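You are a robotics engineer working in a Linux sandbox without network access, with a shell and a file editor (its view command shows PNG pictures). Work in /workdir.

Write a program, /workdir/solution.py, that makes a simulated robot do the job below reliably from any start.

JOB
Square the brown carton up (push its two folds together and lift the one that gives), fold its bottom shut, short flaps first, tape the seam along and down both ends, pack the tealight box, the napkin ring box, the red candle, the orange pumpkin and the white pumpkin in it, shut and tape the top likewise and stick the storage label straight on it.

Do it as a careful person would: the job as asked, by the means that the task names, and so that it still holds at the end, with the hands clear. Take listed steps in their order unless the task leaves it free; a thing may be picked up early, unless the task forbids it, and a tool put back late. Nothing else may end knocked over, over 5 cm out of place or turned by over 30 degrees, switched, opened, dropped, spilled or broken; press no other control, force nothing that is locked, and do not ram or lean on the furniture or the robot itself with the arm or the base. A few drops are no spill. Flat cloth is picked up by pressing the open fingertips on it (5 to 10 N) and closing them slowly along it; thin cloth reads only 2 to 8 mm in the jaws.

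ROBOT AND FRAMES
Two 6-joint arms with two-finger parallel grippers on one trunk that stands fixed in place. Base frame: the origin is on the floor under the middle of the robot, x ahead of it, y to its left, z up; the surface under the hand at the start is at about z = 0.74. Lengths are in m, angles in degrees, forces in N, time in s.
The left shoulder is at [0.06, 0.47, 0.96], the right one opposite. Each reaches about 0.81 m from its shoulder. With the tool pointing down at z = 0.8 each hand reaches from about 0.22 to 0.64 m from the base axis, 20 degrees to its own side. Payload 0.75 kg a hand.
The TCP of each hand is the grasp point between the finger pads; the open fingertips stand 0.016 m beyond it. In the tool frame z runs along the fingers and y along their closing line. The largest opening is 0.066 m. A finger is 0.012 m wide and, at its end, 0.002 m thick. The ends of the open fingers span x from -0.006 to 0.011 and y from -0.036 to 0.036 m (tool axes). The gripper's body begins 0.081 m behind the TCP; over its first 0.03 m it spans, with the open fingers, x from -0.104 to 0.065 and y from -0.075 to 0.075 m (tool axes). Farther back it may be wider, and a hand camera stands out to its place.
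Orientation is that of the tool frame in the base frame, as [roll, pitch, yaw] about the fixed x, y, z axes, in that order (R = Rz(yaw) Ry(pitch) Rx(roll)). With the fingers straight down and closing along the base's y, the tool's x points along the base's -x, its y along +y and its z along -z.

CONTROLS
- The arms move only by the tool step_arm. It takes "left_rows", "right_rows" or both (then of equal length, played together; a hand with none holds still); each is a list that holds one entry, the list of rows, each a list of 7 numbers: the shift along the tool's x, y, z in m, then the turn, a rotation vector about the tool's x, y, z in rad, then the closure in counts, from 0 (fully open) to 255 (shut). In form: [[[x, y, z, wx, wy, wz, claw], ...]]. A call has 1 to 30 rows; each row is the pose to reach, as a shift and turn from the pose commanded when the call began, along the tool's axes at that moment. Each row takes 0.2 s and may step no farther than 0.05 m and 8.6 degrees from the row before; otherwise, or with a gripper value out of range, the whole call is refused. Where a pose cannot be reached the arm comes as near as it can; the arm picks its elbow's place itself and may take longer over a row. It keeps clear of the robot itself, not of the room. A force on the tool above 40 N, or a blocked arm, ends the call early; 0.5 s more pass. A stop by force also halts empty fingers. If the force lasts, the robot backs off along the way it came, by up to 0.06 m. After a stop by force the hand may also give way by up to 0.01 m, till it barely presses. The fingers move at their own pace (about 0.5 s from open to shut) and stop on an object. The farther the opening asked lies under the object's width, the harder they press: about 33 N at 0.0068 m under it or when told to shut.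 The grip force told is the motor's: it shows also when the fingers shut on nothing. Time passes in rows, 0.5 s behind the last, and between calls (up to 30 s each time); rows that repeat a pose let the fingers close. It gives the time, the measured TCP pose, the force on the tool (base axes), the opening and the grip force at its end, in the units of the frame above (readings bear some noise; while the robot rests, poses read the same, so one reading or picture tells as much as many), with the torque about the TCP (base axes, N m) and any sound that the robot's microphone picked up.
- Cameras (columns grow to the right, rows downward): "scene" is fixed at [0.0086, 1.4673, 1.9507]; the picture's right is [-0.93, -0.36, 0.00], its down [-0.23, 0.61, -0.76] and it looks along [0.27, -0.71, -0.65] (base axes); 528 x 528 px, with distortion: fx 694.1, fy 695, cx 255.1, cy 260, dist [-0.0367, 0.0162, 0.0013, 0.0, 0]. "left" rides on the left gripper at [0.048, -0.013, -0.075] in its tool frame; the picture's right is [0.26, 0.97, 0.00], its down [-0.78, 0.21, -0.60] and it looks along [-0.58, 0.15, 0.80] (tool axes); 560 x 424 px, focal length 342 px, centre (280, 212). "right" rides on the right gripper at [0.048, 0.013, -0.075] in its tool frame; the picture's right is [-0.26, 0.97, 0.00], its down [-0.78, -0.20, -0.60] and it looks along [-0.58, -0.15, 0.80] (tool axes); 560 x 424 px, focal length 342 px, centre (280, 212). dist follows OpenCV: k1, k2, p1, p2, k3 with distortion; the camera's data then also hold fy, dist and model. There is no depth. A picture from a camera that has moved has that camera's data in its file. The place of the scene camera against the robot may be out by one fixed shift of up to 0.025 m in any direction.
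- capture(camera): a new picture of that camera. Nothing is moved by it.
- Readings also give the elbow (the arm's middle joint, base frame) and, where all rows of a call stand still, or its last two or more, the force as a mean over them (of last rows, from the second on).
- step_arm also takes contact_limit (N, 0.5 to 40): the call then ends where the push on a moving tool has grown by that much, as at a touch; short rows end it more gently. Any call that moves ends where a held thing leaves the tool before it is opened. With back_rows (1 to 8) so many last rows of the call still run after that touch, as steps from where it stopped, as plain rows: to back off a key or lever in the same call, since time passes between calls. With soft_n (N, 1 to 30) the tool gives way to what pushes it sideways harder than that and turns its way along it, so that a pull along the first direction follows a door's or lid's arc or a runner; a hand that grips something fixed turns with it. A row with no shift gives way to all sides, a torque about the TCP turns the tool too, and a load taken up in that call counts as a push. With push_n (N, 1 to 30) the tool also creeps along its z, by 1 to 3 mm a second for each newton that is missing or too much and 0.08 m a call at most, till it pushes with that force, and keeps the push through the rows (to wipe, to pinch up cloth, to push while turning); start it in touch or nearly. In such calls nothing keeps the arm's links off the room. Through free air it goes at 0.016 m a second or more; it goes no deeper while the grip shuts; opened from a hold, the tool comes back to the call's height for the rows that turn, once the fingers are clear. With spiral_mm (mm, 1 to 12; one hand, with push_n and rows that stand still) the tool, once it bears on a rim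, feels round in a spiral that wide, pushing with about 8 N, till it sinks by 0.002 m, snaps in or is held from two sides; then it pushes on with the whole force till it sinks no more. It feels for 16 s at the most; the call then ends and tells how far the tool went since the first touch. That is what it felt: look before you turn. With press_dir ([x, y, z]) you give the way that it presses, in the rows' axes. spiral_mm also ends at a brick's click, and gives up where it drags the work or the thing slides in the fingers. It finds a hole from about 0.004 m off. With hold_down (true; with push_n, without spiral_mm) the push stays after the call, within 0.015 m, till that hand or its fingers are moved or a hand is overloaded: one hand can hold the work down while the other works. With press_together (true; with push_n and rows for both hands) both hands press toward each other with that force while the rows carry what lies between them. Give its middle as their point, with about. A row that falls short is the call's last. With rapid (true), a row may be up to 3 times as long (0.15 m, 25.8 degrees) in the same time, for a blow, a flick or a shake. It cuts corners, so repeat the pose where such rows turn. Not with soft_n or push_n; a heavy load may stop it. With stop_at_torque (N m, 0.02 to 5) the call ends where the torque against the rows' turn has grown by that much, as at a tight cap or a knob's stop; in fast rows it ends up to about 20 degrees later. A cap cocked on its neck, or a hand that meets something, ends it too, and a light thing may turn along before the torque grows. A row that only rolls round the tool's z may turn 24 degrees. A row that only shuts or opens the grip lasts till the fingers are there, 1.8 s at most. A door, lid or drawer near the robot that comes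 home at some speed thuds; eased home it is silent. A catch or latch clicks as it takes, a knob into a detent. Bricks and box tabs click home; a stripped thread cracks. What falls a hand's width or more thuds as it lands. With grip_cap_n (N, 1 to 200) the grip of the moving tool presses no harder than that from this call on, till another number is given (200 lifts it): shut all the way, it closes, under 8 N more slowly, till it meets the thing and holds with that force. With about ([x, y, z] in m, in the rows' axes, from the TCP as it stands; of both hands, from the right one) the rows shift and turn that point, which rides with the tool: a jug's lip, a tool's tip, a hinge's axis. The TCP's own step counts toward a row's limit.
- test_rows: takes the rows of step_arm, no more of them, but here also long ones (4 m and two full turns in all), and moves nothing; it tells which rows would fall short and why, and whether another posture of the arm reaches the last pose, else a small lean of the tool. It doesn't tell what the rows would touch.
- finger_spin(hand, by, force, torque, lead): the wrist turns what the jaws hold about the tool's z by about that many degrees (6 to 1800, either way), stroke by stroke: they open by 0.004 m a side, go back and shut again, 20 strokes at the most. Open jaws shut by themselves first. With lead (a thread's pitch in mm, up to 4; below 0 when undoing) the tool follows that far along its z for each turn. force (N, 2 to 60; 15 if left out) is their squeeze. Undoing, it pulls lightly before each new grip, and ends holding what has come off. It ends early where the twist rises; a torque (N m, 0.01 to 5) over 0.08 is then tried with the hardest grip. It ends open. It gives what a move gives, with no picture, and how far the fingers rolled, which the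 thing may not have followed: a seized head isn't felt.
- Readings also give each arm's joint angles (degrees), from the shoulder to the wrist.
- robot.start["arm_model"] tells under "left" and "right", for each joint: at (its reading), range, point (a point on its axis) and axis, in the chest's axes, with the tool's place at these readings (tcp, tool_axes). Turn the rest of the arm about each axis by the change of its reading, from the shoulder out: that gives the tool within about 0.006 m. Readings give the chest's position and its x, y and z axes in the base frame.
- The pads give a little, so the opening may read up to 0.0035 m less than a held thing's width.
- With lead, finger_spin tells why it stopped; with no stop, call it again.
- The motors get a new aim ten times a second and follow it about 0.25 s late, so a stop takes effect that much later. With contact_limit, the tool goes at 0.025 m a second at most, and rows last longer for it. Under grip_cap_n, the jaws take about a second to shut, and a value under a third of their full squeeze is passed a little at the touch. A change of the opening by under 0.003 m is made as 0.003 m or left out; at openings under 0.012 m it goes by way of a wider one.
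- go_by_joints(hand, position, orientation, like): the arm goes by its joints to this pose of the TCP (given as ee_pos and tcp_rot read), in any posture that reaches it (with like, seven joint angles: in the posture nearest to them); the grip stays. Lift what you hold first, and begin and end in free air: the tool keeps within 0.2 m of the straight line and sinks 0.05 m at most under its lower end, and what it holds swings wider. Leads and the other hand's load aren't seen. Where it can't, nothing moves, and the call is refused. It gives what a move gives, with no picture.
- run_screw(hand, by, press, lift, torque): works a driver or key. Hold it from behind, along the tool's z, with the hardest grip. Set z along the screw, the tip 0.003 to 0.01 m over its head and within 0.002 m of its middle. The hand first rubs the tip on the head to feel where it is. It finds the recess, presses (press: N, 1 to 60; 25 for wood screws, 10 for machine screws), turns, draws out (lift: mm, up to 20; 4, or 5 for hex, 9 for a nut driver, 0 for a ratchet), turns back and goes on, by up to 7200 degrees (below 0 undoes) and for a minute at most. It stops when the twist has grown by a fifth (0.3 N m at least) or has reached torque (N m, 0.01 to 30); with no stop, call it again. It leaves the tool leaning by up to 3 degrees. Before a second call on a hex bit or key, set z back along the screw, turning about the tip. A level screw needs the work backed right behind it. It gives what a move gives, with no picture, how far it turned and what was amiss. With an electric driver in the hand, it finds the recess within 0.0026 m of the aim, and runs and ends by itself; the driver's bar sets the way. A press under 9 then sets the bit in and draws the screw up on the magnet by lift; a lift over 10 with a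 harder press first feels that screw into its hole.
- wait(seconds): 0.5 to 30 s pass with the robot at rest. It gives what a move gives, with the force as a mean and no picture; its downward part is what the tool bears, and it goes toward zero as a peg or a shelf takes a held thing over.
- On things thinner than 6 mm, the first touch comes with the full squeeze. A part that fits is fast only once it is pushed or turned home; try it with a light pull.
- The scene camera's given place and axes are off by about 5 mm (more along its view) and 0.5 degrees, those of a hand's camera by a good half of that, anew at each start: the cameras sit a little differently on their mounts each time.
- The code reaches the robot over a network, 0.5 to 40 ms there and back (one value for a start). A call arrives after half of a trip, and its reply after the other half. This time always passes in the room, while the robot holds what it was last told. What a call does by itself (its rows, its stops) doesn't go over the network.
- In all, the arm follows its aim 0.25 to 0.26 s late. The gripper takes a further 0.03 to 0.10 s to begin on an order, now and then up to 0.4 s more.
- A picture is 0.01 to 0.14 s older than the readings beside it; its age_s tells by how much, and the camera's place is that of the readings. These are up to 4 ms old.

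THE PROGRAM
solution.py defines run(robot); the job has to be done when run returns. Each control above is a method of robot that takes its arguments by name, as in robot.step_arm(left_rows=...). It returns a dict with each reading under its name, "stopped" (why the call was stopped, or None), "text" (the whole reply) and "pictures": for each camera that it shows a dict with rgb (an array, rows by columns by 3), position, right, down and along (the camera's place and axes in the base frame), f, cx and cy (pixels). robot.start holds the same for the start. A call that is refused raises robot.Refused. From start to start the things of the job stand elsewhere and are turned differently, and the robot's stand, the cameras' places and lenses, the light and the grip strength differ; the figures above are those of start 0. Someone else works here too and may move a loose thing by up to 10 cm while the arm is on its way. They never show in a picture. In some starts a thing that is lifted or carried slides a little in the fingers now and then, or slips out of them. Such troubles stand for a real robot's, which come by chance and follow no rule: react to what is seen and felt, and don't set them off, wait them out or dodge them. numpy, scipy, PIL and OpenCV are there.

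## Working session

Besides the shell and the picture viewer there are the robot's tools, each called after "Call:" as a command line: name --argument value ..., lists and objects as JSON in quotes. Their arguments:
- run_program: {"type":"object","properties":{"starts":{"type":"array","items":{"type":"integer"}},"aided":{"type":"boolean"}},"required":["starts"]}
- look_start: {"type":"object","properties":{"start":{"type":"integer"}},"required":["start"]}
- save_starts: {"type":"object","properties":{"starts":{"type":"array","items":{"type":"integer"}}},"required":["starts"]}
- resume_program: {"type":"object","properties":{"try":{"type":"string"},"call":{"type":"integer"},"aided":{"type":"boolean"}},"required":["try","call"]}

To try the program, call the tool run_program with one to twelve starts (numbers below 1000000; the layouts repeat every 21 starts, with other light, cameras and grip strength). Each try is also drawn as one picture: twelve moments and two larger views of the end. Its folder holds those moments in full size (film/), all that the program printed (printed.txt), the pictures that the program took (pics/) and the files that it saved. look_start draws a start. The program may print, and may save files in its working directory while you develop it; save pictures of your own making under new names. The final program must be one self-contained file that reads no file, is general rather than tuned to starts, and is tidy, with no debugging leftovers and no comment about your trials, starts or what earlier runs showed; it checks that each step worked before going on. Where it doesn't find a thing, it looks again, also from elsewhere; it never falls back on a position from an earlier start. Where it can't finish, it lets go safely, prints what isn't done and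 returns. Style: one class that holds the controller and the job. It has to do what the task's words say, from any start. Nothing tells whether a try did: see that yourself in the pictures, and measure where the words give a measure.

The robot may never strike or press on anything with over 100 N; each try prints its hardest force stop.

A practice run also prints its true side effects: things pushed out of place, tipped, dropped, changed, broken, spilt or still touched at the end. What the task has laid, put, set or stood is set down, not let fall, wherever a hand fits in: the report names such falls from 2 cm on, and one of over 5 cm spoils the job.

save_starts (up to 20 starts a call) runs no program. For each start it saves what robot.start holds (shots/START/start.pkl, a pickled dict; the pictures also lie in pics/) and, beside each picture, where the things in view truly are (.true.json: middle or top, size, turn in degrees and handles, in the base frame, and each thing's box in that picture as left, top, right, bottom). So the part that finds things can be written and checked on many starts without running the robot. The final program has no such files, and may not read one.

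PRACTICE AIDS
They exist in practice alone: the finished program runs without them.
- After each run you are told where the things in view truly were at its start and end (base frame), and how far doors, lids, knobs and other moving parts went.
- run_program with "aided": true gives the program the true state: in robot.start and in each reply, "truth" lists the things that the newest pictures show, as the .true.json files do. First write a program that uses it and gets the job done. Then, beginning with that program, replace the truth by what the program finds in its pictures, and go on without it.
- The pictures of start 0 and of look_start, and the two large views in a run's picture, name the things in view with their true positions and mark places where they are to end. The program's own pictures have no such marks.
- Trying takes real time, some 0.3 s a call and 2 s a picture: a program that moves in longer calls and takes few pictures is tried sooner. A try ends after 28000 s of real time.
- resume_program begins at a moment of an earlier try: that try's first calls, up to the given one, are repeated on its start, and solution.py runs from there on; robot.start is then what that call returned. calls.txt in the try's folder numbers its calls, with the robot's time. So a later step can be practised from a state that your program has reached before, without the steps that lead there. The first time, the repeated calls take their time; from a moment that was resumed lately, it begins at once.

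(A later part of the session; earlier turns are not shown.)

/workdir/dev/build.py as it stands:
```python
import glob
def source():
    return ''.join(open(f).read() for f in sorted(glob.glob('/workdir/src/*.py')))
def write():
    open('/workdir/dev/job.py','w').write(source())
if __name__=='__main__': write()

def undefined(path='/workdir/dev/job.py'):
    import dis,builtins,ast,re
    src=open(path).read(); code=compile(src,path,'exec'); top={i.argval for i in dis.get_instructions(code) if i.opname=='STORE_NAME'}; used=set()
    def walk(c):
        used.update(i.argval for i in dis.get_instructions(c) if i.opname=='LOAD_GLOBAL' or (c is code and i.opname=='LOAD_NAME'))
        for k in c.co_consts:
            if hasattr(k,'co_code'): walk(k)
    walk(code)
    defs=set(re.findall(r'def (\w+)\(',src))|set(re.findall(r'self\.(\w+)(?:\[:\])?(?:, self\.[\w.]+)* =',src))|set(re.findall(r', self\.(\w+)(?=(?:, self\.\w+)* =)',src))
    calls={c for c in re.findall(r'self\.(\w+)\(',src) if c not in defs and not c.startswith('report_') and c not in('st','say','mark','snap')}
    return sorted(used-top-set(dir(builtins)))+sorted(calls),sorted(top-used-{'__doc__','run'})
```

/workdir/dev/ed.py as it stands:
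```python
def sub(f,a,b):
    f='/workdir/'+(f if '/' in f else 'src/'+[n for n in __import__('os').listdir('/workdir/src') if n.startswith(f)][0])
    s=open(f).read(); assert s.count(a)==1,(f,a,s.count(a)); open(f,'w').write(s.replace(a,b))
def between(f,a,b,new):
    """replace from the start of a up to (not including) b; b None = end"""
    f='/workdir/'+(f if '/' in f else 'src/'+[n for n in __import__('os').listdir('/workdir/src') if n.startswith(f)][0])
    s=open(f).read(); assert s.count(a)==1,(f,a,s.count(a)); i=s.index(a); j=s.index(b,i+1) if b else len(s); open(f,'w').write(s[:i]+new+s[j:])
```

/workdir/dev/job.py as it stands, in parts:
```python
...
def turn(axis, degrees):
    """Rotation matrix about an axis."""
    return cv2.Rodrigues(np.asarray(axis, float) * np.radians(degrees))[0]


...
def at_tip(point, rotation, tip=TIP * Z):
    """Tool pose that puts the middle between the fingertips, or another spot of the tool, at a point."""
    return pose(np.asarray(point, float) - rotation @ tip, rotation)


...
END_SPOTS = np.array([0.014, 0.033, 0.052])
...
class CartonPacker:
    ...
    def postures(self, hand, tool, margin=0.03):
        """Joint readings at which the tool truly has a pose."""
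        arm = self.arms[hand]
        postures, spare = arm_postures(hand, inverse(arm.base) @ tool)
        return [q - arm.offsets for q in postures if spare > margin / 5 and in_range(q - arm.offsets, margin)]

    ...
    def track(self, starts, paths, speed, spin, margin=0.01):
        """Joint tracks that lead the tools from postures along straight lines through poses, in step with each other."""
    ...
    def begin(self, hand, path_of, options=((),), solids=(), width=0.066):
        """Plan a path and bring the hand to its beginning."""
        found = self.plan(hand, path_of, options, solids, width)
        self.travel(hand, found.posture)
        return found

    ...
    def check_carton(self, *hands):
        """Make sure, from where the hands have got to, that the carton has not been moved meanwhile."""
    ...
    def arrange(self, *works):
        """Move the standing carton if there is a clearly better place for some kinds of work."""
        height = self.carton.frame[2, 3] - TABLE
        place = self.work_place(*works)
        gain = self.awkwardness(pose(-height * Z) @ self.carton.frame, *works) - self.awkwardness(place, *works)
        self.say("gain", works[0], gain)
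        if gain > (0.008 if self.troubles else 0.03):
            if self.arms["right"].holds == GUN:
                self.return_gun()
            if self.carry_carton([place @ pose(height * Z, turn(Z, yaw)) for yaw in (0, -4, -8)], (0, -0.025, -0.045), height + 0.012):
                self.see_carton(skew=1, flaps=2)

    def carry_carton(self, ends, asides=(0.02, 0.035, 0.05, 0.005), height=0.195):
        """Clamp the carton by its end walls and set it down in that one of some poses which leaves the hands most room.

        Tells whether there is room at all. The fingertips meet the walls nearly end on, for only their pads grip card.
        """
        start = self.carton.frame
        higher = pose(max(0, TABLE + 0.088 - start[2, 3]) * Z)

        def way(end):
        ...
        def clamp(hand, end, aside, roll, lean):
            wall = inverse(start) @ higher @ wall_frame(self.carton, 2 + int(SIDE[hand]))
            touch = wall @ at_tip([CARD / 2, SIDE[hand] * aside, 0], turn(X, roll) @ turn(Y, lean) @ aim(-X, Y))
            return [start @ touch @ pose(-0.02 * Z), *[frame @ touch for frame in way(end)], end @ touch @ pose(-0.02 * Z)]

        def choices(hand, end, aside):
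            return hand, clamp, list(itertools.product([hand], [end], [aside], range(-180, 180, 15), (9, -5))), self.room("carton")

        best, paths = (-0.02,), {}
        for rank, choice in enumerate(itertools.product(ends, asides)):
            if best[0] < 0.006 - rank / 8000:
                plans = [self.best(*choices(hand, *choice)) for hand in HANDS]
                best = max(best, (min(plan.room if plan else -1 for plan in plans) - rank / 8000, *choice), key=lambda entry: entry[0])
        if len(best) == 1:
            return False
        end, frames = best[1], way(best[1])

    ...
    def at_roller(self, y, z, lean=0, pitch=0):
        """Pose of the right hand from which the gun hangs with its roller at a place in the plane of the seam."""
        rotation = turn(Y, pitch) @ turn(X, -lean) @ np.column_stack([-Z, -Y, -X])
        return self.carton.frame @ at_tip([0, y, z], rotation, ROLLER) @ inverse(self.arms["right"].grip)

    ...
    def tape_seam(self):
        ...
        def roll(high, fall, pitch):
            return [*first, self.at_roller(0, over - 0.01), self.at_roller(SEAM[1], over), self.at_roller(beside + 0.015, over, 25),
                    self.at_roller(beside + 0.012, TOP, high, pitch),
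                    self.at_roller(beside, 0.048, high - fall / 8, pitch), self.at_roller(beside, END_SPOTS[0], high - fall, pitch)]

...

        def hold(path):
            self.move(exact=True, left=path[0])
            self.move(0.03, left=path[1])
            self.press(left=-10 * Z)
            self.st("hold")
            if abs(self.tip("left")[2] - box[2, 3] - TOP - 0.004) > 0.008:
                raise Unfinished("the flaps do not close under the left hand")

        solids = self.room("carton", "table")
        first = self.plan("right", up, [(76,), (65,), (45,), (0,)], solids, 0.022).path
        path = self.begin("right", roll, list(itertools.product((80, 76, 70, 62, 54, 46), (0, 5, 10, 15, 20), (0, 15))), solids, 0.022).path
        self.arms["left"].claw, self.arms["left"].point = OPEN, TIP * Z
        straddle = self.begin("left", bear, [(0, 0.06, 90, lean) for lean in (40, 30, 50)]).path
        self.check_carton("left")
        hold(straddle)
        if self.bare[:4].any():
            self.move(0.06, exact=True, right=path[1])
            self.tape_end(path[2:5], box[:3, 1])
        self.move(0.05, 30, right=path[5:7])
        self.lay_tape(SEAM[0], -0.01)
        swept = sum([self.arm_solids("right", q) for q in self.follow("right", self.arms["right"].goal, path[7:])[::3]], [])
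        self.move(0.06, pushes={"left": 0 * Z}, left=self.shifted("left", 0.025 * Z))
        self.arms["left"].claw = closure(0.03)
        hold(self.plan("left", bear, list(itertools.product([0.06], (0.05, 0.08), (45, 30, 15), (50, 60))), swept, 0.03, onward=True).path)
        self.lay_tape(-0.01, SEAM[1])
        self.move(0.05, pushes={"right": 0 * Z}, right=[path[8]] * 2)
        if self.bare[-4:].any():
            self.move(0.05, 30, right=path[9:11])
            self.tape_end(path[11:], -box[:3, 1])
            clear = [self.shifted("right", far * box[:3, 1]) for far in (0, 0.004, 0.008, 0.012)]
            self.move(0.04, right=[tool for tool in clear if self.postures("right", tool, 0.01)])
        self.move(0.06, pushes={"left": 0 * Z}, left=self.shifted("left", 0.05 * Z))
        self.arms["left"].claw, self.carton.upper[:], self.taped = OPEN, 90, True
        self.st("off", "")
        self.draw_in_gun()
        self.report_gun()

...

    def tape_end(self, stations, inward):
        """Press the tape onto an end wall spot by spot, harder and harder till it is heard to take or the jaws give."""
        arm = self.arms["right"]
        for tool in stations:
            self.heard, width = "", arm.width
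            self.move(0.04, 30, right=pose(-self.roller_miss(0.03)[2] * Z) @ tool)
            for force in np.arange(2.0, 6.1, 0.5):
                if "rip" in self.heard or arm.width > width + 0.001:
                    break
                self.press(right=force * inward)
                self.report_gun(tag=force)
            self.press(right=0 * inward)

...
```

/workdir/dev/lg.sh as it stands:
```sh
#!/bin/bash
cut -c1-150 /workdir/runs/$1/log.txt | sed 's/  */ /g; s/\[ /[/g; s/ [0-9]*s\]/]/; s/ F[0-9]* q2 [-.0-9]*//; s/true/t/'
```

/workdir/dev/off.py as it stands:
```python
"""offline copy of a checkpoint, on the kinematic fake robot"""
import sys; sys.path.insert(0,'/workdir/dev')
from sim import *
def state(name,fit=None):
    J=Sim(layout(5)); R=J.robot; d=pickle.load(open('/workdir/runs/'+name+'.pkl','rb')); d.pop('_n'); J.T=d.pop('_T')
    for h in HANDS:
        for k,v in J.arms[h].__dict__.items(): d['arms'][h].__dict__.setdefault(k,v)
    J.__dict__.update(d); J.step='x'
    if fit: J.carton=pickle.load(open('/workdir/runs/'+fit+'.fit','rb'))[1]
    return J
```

View /tmp/a.png

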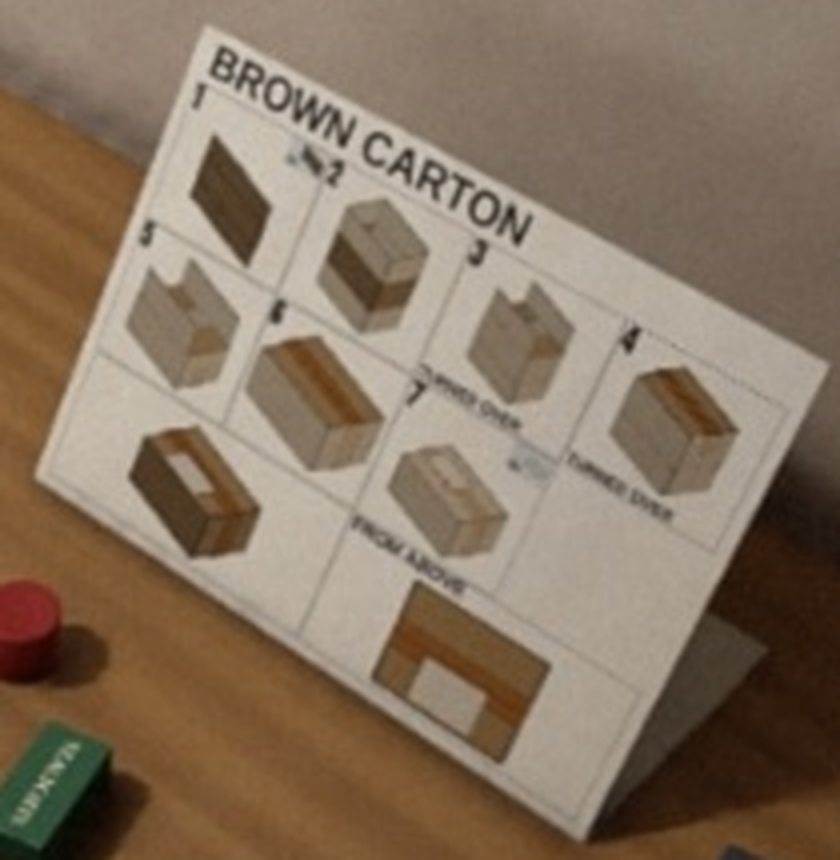

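```bash
cd /workdir && dev/lg.sh 087_start4 | sed -n '/^\[625\]/,/TROUBLE/p' | grep -E 'plan|TROUBLE|carton'; cat > /tmp/d.py <<'E'
import sys; sys.path.insert(0,'/workdir/dev')
from off import *
J=state('087_start4/trouble1'); box=J.carton.frame
print(np.degrees(J.arms['left'].goal).round(), box[:3,3], yaw(box))
def bear(x, y, bearing, lean):
    return [box @ at_tip([x, y, TOP + z], turn(Z, bearing) @ turn(Y, lean) @ aim(-Z, -Y)) for z in (0.072 if x == 0 else 0.03, 0.005)]
for o in itertools.product([0.06], (0.05,), (45, 30, 15), (50, 60)):
    print(o,[np.degrees(q).round() for q in J.postures('left',bear(*o)[1])])
    try: J.track({'left':J.arms['left'].goal},{'left':bear(*o)},.15,50,.03)
    except Unfinished as e: print('  ',e)
print([np.degrees(q).round() for q in J.postures('left',bear(0,.06,90,40)[1])])
E
python /tmp/d.py | grep -v resumed
```

```text
[625] carton q0.67 err [-1. -1. -1.] y-0.1 skew 2.5 [54. 89. 55. 90.]
[625] plan right up [76] 29
[625] plan right roll [80, 15, 15] 18
[627] plan left bear [0, 0.06, 90, 40] 50
[674] TROUBLE 1 seal2 the left hand has no reach for its bear @ seal:2121 tape_seam:1755 plan:99 plan:785
[  62.   20.  105.  164.  -19. -160.] [ 0.3699 -0.0453  0.7964] 36.755243295540375
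(0.06, 0.05, 45, 50) [array([  39.,   32.,   97.,   66.,   44., -108.]), array([  39.,   32.,   97., -114.,  -48.,   72.])]
   a wrist cannot follow its way
(0.06, 0.05, 45, 60) [array([  37.,   34.,  100.,   82.,   48., -125.]), array([ 37.,  34., 100., -98., -53.,  55.])]
   a wrist cannot follow its way
(0.06, 0.05, 30, 50) [array([  37.,   38.,   85.,   57.,   58., -110.]), array([  37.,   38.,   85., -123.,  -63.,   70.])]
   a wrist cannot follow its way
(0.06, 0.05, 30, 60) [array([  35.,   41.,   87.,   69.,   62., -120.]), array([  35.,   41.,   87., -111.,  -67.,   60.])]
   a wrist cannot follow its way
(0.06, 0.05, 15, 50) [array([  37.,   46.,   70.,   50.,   74., -112.]), array([  37.,   46.,   70., -130.,  -78.,   68.])]
   a wrist cannot follow its way
(0.06, 0.05, 15, 60) [array([  34.,   49.,   70.,   59.,   78., -118.]), array([  34.,   49.,   70., -121.,  -82.,   62.])]
   a wrist cannot follow its way
[array([ 63.,  22., 107., -29.,  10.,  32.]), array([  63.,   22.,  107.,  151.,  -15., -148.])]
```

```bash
cd /workdir/dev && python - <<'E'
from ed import *
sub('50','''        def hold(path):''','''        def straddle(lean):
            return [*bear(0, 0.06, 90, lean), bear(0.06, 0.05, 30, 55)[0]]

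        def hold(path):''')
sub('50','''        straddle = self.begin("left", bear, [(0, 0.06, 90, lean) for lean in (40, 30, 50)]).path
        self.check_carton("left")
        hold(straddle)''','''        astride = self.begin("left", straddle, [(40,), (30,), (50,)]).path
        self.check_carton("left")
        hold(astride)''')
sub('50','self.tape_end(path[2:5], box[:3, 1])','self.tape_end(path[2:5], box[:3, 1], 5)')
sub('50','self.tape_end(path[11:], -box[:3, 1])','self.tape_end(path[11:], -box[:3, 1], 3.5)')
sub('50','def tape_end(self, stations, inward):','def tape_end(self, stations, inward, hardest):')
sub('50','np.arange(2.0, 6.1, 0.5)','np.arange(2.0, hardest + 0.1, 0.5)')
sub('50','self.at_roller(beside, 0.048, high - fall / 8, pitch), self.at_roller(beside, END_SPOTS[0], high - fall, pitch)]','self.at_roller(beside, 0.043, high - fall / 5, pitch), self.at_roller(beside, 0.01, high - fall, pitch)]')
sub('40','def carry_carton(self, ends, asides=(0.02, 0.035, 0.05, 0.005), height=0.195):','def carry_carton(self, ends, asides=(0.02, 0.035, 0.05, 0.005), height=0.195, room=-0.012):')
sub('40','best, paths = (-0.02,), {}','best, paths = (room,), {}')
sub('40','(0, -0.025, -0.045), height + 0.012):','(0, -0.025, -0.045), height + 0.012, -0.003):')
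E
python build.py; STEPS=work timeout 580 python sim.py 5 0 2 4 7 8 9 13 16 18 20
```

```text
5 ok t=940 calls=472 cpu=30 {'ft': '38,-6,35', 'twist': 0.43, 'up': ' 76 76', 'roll': ' 80,0,0 80,15,15', 'tuck': ' 56 60', 'pft': '38,-3,38', 'lower': -1, 'arms_work': 2}
0 ok t=933 calls=463 cpu=35 {'ft': '39,-5,37', 'lift': 2, 'up': ' 76 76', 'roll': ' 80,0,0 80,15,15', 'tuck': ' 56 61', 'lay': 2, 'pft': '38,-3,38', 'lower': -1, 'twist': 0.41}
2 ok t=992 calls=492 cpu=36 {'ft': '43,-8,32', 'twist': 0.43, 'up': ' 76 76', 'roll': ' 80,0,0 80,10,15', 'tuck': ' 54 56', 'pft': '40,-2,37', 'lower': -1, 'g': ' p24 p24 f31', 'clamp': -3}
4 ok t=913 calls=460 cpu=26 {'ft': '36,-6,35', 'twist': 0.4, 'up': ' 76 76', 'roll': ' 80,0,0 80,20,15', 'tuck': ' 57 59', 'pft': '36,-4,38', 'lower': -1, 'arms_work': -3}
7 ok t=946 calls=471 cpu=30 {'ft': '38,-6,35', 'twist': 0.43, 'up': ' 76 76', 'roll': ' 80,0,0 80,15,15', 'tuck': ' 56 60', 'pft': '38,-3,38', 'lower': -1, 'arms_work': 2}
8 ok t=953 calls=472 cpu=38 {'slide': -1, 'ft': '36,-6,35', 'twist': 0.43, 'up': ' 76 76', 'roll': ' 80,0,0 80,20,15', 'tuck': ' 56 59', 'pft': '36,-5,36', 'lower': -3, 'arms_work': -3}
9 ok t=940 calls=472 cpu=26 {'ft': '38,-6,35', 'twist': 0.42, 'up': ' 76 76', 'roll': ' 80,0,0 80,15,15', 'tuck': ' 56 60', 'pft': '38,-3,38', 'lower': -1, 'arms_work': 2}
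13 ok t=922 calls=461 cpu=29 {'ft': '36,-6,35', 'twist': 0.42, 'up': ' 76 76', 'roll': ' 80,0,0 80,20,15', 'tuck': ' 57 59', 'pft': '36,-4,38', 'lower': -1, 'arms_work': -3}
16 ok t=934 calls=468 cpu=75 {'ft': '34,1,44', 'g': ' t36 f26 p31 p31 p31 p31 p31 t20 f33', 'take': -2, 'twist': 0.43, 'up': ' 76 76', 'roll': ' 70,0,0 80,15,15', 'tuck': ' 65 66', 'lay': -1, 'pft': '34,1,44', 'lower': -1}
18 ok t=934 calls=463 cpu=28 {'ft': '36,-6,35', 'up': ' 76 76', 'roll': ' 80,0,0 80,20,15', 'tuck': ' 57 61', 'twist': 0.43, 'pft': '36,-5,36', 'lower': -1}
20 ok t=950 calls=475 cpu=37 {'ft': '38,-6,35', 'g': ' f31', 'up': ' 76 76', 'roll': ' 80,0,0 80,15,15', 'tuck': ' 57 60', 'twist': 0.42, 'pft': '38,-4,38', 'lower': -1, 'arms_work': 2}
```

```bash
cd /workdir && dev/lg.sh 087_start3 | sed -n '/STEP fold_short_flaps$/,/TROUBLE/p' | cut -c1-140; dev/lg.sh 087_start3 | sed -n '/STEP pack_tealight/,/STEP pack_napkin/p;/STEP pack_white/,/STEP fold/p' | grep -E 'see|plan|grasp|TROUBLE'
```

```text
[119] STEP fold_short_flaps
[125] carton q0.59 err [1. 1. 0.] y-0.1 skew -9.2 [-0. 0. -1. -0.]
[125] rw=80.6 C(307 -95 881 y-53 t90)
[125] work place 0.385 -0.055 35.0 0.0024 ft
[125] gain folding 0.0002
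[125] plan left fold ['left', 82] 50
[126] plan right fold ['right', 82] 50
[129] check ('left', 'right') q0.74 [-2. -0. 0.]
[134] short -0 rw=80.6 |l e1,0,-1 F-5.4,8.1,3 w65.9 |r e0,-1,-1 F-0.5,-0.6,-0 w65.7
[135] short 20 lbf=15.1 rbf=14.4 rw=83.4 |l e-2,1,-2 F-8.9,13.5,6 w65.9 |r e4,-5,0 F2.2,-2.3,3 w65.7
[136] short 40 bbf=-3.2 fbf=-3.2 lbf=35.4 rbf=35.3 rw=81.9 |l e-1,1,-2 F-2.1,3.5,5 w65.9 |r e4,-6,1 F2.1,-3.7,5 w65.7
[137] short 60 bbf=-6.9 fbf=-7.8 lbf=55.0 rbf=52.3 rw=82.3 |l e-4,-1,1 F-1.2,0.8,3 w65.9 |r e6,-8,5 F1.0,-3.8,9 w65.9
[138] short 81 bbf=-10.9 fbf=-9.8 lbf=65.8 rbf=67.7 rw=83.7 |l e1,0,12 F-1.8,2.8,9 w65.9 |r e6,-6,12 F-0.1,-3.6,22 w65.9
[139] short 101 bbf=-1.4 fbf=-2.1 rbf=105.0 rw=87.7 |l e7,2,11 F-1.1,3.3,11 w65.7 |r e2,-3,-1 F0.3,0.6,7 w65.7
[140] short 121 bbf=-1.1 fbf=-1.5 lbf=94.3 rbf=128.0 rw=87.7 |l e8,-1,23 F-1.8,4.0,16 w65.9 |r e2,-3,0 F-1.7,0.2,13 w65.7
[148] carton q0.56 err [1. 1. 1.] y-0.5 skew -2.5 [-1. 57. -3. 80.]
[148] bbf=-1.3 fbf=-1.5 lbf=55.8 rbf=80.6 rw=87.6 C(310 -106 881 y-55 t90)
[148] TROUBLE 1 fold_short_flaps the short flaps do not stay down @ fold_short_flaps:1546
[404] see tealight box m0.84 q0.90 [3. 1. -2.] y0
[404] plan left shift [(30, 290, -22)] 35
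[404] plan left shift [(30, 290, -22), array([0.579 , 0.35 , 0.7559]), 0.048] 27
[406] see tealight box m0.00 q0.71 [3. 0. -1.] y-0
[411] grasp tealight box 0.0506 9.0
[414] TROUBLE 2 pack_tealight a move fell short: stopped in row 4 (left hand): the held thing left the tool; the commanded pose is now the measur
[426] see tealight box m0.00 q0.05 [-384. -125. 8.] y-18
[426] see tealight box m0.02 q0.12 [-407. -127. 9.] y-20
[430] see tealight box m0.82 q0.86 [3. 1. -1.] y1
[430] plan left shift [(30, 90, -22)] 32
[430] plan left shift [(30, 90, -22), array([0.579 , 0.35 , 0.7571]), 0.048] 28
[432] see tealight box m0.00 q0.80 [3. -0. -1.] y-0
[434] grasp tealight box 0.0481 9.2
[437] TROUBLE 3 pack_tealight a move fell short: stopped in row 4 (left hand): the held thing left the tool; the commanded pose is now the measur
[449] see tealight box m0.00 q0.08 [-390. -161. 8.] y22
[449] see tealight box m0.02 q0.08 [-401. -120. 8.] y-16
[453] see tealight box m0.85 q0.84 [2. 1. -1.] y0
[453] plan left shift [(40, 110, -12)] 24
[453] plan left shift [(40, 110, -12), array([0.579 , 0.35 , 0.7566]), 0.048] 24
[455] see tealight box m0.00 q0.68 [2. 0. -1.] y-0
[457] grasp tealight box 0.0428 9.0
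[466] see tealight box m0.87 q0.79 [2. 1. -1.] y-0
[466] plan left take [0, 90] 38
[468] see tealight box m0.00 q0.87 [2. 1. -2.] y-0
[471] grasp tealight box 0.0409 10.0
[472] plan left lower [0, -1, 0.048, -6] 6
[482] see tealight box m0.56 q0.67 [0. -1. 1.] y3
[559] see white pumpkin m0.70 q0.47 [2. 0. -3.] y-17
[559] plan left take [10, 0] 50
[562] see white pumpkin m0.00 q0.20 [4. -3. -6.] y-17
[565] see white pumpkin m0.58 q0.46 [5. -0. -5.] y-17
[565] plan left take [10, 0] 50
[570] see white pumpkin m0.00 q0.20 [4. -3. -6.] y-17
[573] see white pumpkin m0.62 q0.44 [3. 1. -3.] y-17
[573] plan left take [10, 0] 50
[575] see white pumpkin m0.00 q0.22 [2. 2. -0.] y-17
[575] TROUBLE 4 pack_white the white pumpkin does not stay where it is seen @ pack:1991 take_item:1933 come_to:1167
[585] see white pumpkin m0.10 q0.14 [-147. -354. 4.] y-17
[585] see white pumpkin m0.10 q0.21 [-164. -370. 4.] y-17
[589] see white pumpkin m0.03 q0.20 [-0. 2. 0.] y-17
[592] see white pumpkin m0.19 q0.35 [2. 1. -2.] y-17
[595] see white pumpkin m0.16 q0.30 [2. 1. -3.] y-17
[608] see white pumpkin m0.57 q0.44 [3. 1. -4.] y-17
[608] plan left take [10, 0] 50
[611] see white pumpkin m0.00 q0.17 [1. -1. -3.] y-17
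[614] see white pumpkin m0.65 q0.48 [4. -0. -4.] y-17
[614] plan left take [10, 0] 50
[619] see white pumpkin m0.00 q0.19 [1. -1. -3.] y-17
[622] see white pumpkin m0.62 q0.42 [4. 1. -4.] y-17
[622] plan left take [10, 0] 50
[624] see white pumpkin m0.00 q0.17 [4. -3. -6.] y-17
[624] TROUBLE 5 pack_white the white pumpkin does not stay where it is seen @ pack:1991 take_item:1933 come_to:1167
[634] see white pumpkin m0.10 q0.19 [-171. -362. 4.] y-17
[634] see white pumpkin m0.10 q0.17 [-158. -378. 6.] y-17
[638] see white pumpkin m0.02 q0.19 [5. -0. -3.] y-17
[641] see white pumpkin m0.18 q0.34 [2. 1. -2.] y-17
[644] see white pumpkin m0.15 q0.30 [1. 2. -2.] y-17
[657] see white pumpkin m0.61 q0.48 [4. 1. -3.] y-17
[657] plan left take [10, 0] 50
[662] see white pumpkin m0.00 q0.19 [2. -1. -3.] y-17
[665] see white pumpkin m0.54 q0.38 [7. -1. -5.] y-17
[665] plan left take [10, 0] 50
[668] see white pumpkin m0.00 q0.20 [3. -3. -6.] y-17
[671] see white pumpkin m0.51 q0.40 [4. -0. -5.] y-17
[671] plan left take [10, 0] 50
[673] see white pumpkin m0.00 q0.18 [4. -4. -6.] y-17
[673] TROUBLE 6 pack_white the white pumpkin does not stay where it is seen @ pack:1991 take_item:1933 come_to:1167
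[683] see white pumpkin m0.10 q0.16 [-147. -354. 5.] y-17
[683] see white pumpkin m0.11 q0.21 [-145. -392. 5.] y-17
[687] see white pumpkin m0.03 q0.18 [1. 1. -1.] y-17
[690] see white pumpkin m0.17 q0.35 [0. 1. -1.] y-17
[693] see white pumpkin m0.14 q0.28 [2. 1. -3.] y-17
[706] see white pumpkin m0.60 q0.45 [3. 1. -3.] y-17
[706] plan left take [10, 0] 50
[708] see white pumpkin m0.00 q0.18 [4. -3. -6.] y-17
[711] see white pumpkin m0.52 q0.39 [2. 1. -2.] y-17
[711] plan left take [10, 0] 50
[713] see white pumpkin m0.00 q0.25 [2. 2. 0.] y-17
[715] grasp white pumpkin 0.0525 10.2
[716] plan left lower [0, 1, -0.054, 25] -2
[730] see white pumpkin m0.44 q0.40 [4. -0. -3.] y33
```

```bash
cd /workdir; ls; wc -l src/*.py dev/*.py
```

```text
dev
pics
runs
shots
solution.py
src
start0
   240 src/00_head.py
   424 src/10_ctrl.py
   153 src/15_plan.py
   121 src/20_calib.py
   198 src/30_see.py
    74 src/35_things.py
   419 src/40_carton.py
   274 src/50_tape.py
   130 src/60_pack.py
    95 src/70_label.py
    97 src/90_job.py
    81 dev/ba0.py
    45 dev/ba1.py
    18 dev/build.py
    67 dev/design_survey.py
    35 dev/dry.py
     7 dev/ed.py
    15 dev/geo.py
    11 dev/go.py
   124 dev/h.py
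  2225 dev/job.py
    36 dev/kin.py
    27 dev/layouts.py
    15 dev/mont.py
    10 dev/off.py
    64 dev/sim.py
    31 dev/sim_stubs.py
     6 dev/t_spot.py
    36 dev/views.py
    33 dev/x_long.py
     8 dev/x_pack.py
    18 dev/x_pry.py
    34 dev/x_stand.py
     4 dev/x_t1.py
    11 dev/x_t2.py
    36 dev/x_t3.py
    12 dev/x_t4.py
    14 dev/x_tape.py
    27 dev/x_turn.py
  5275 total
```

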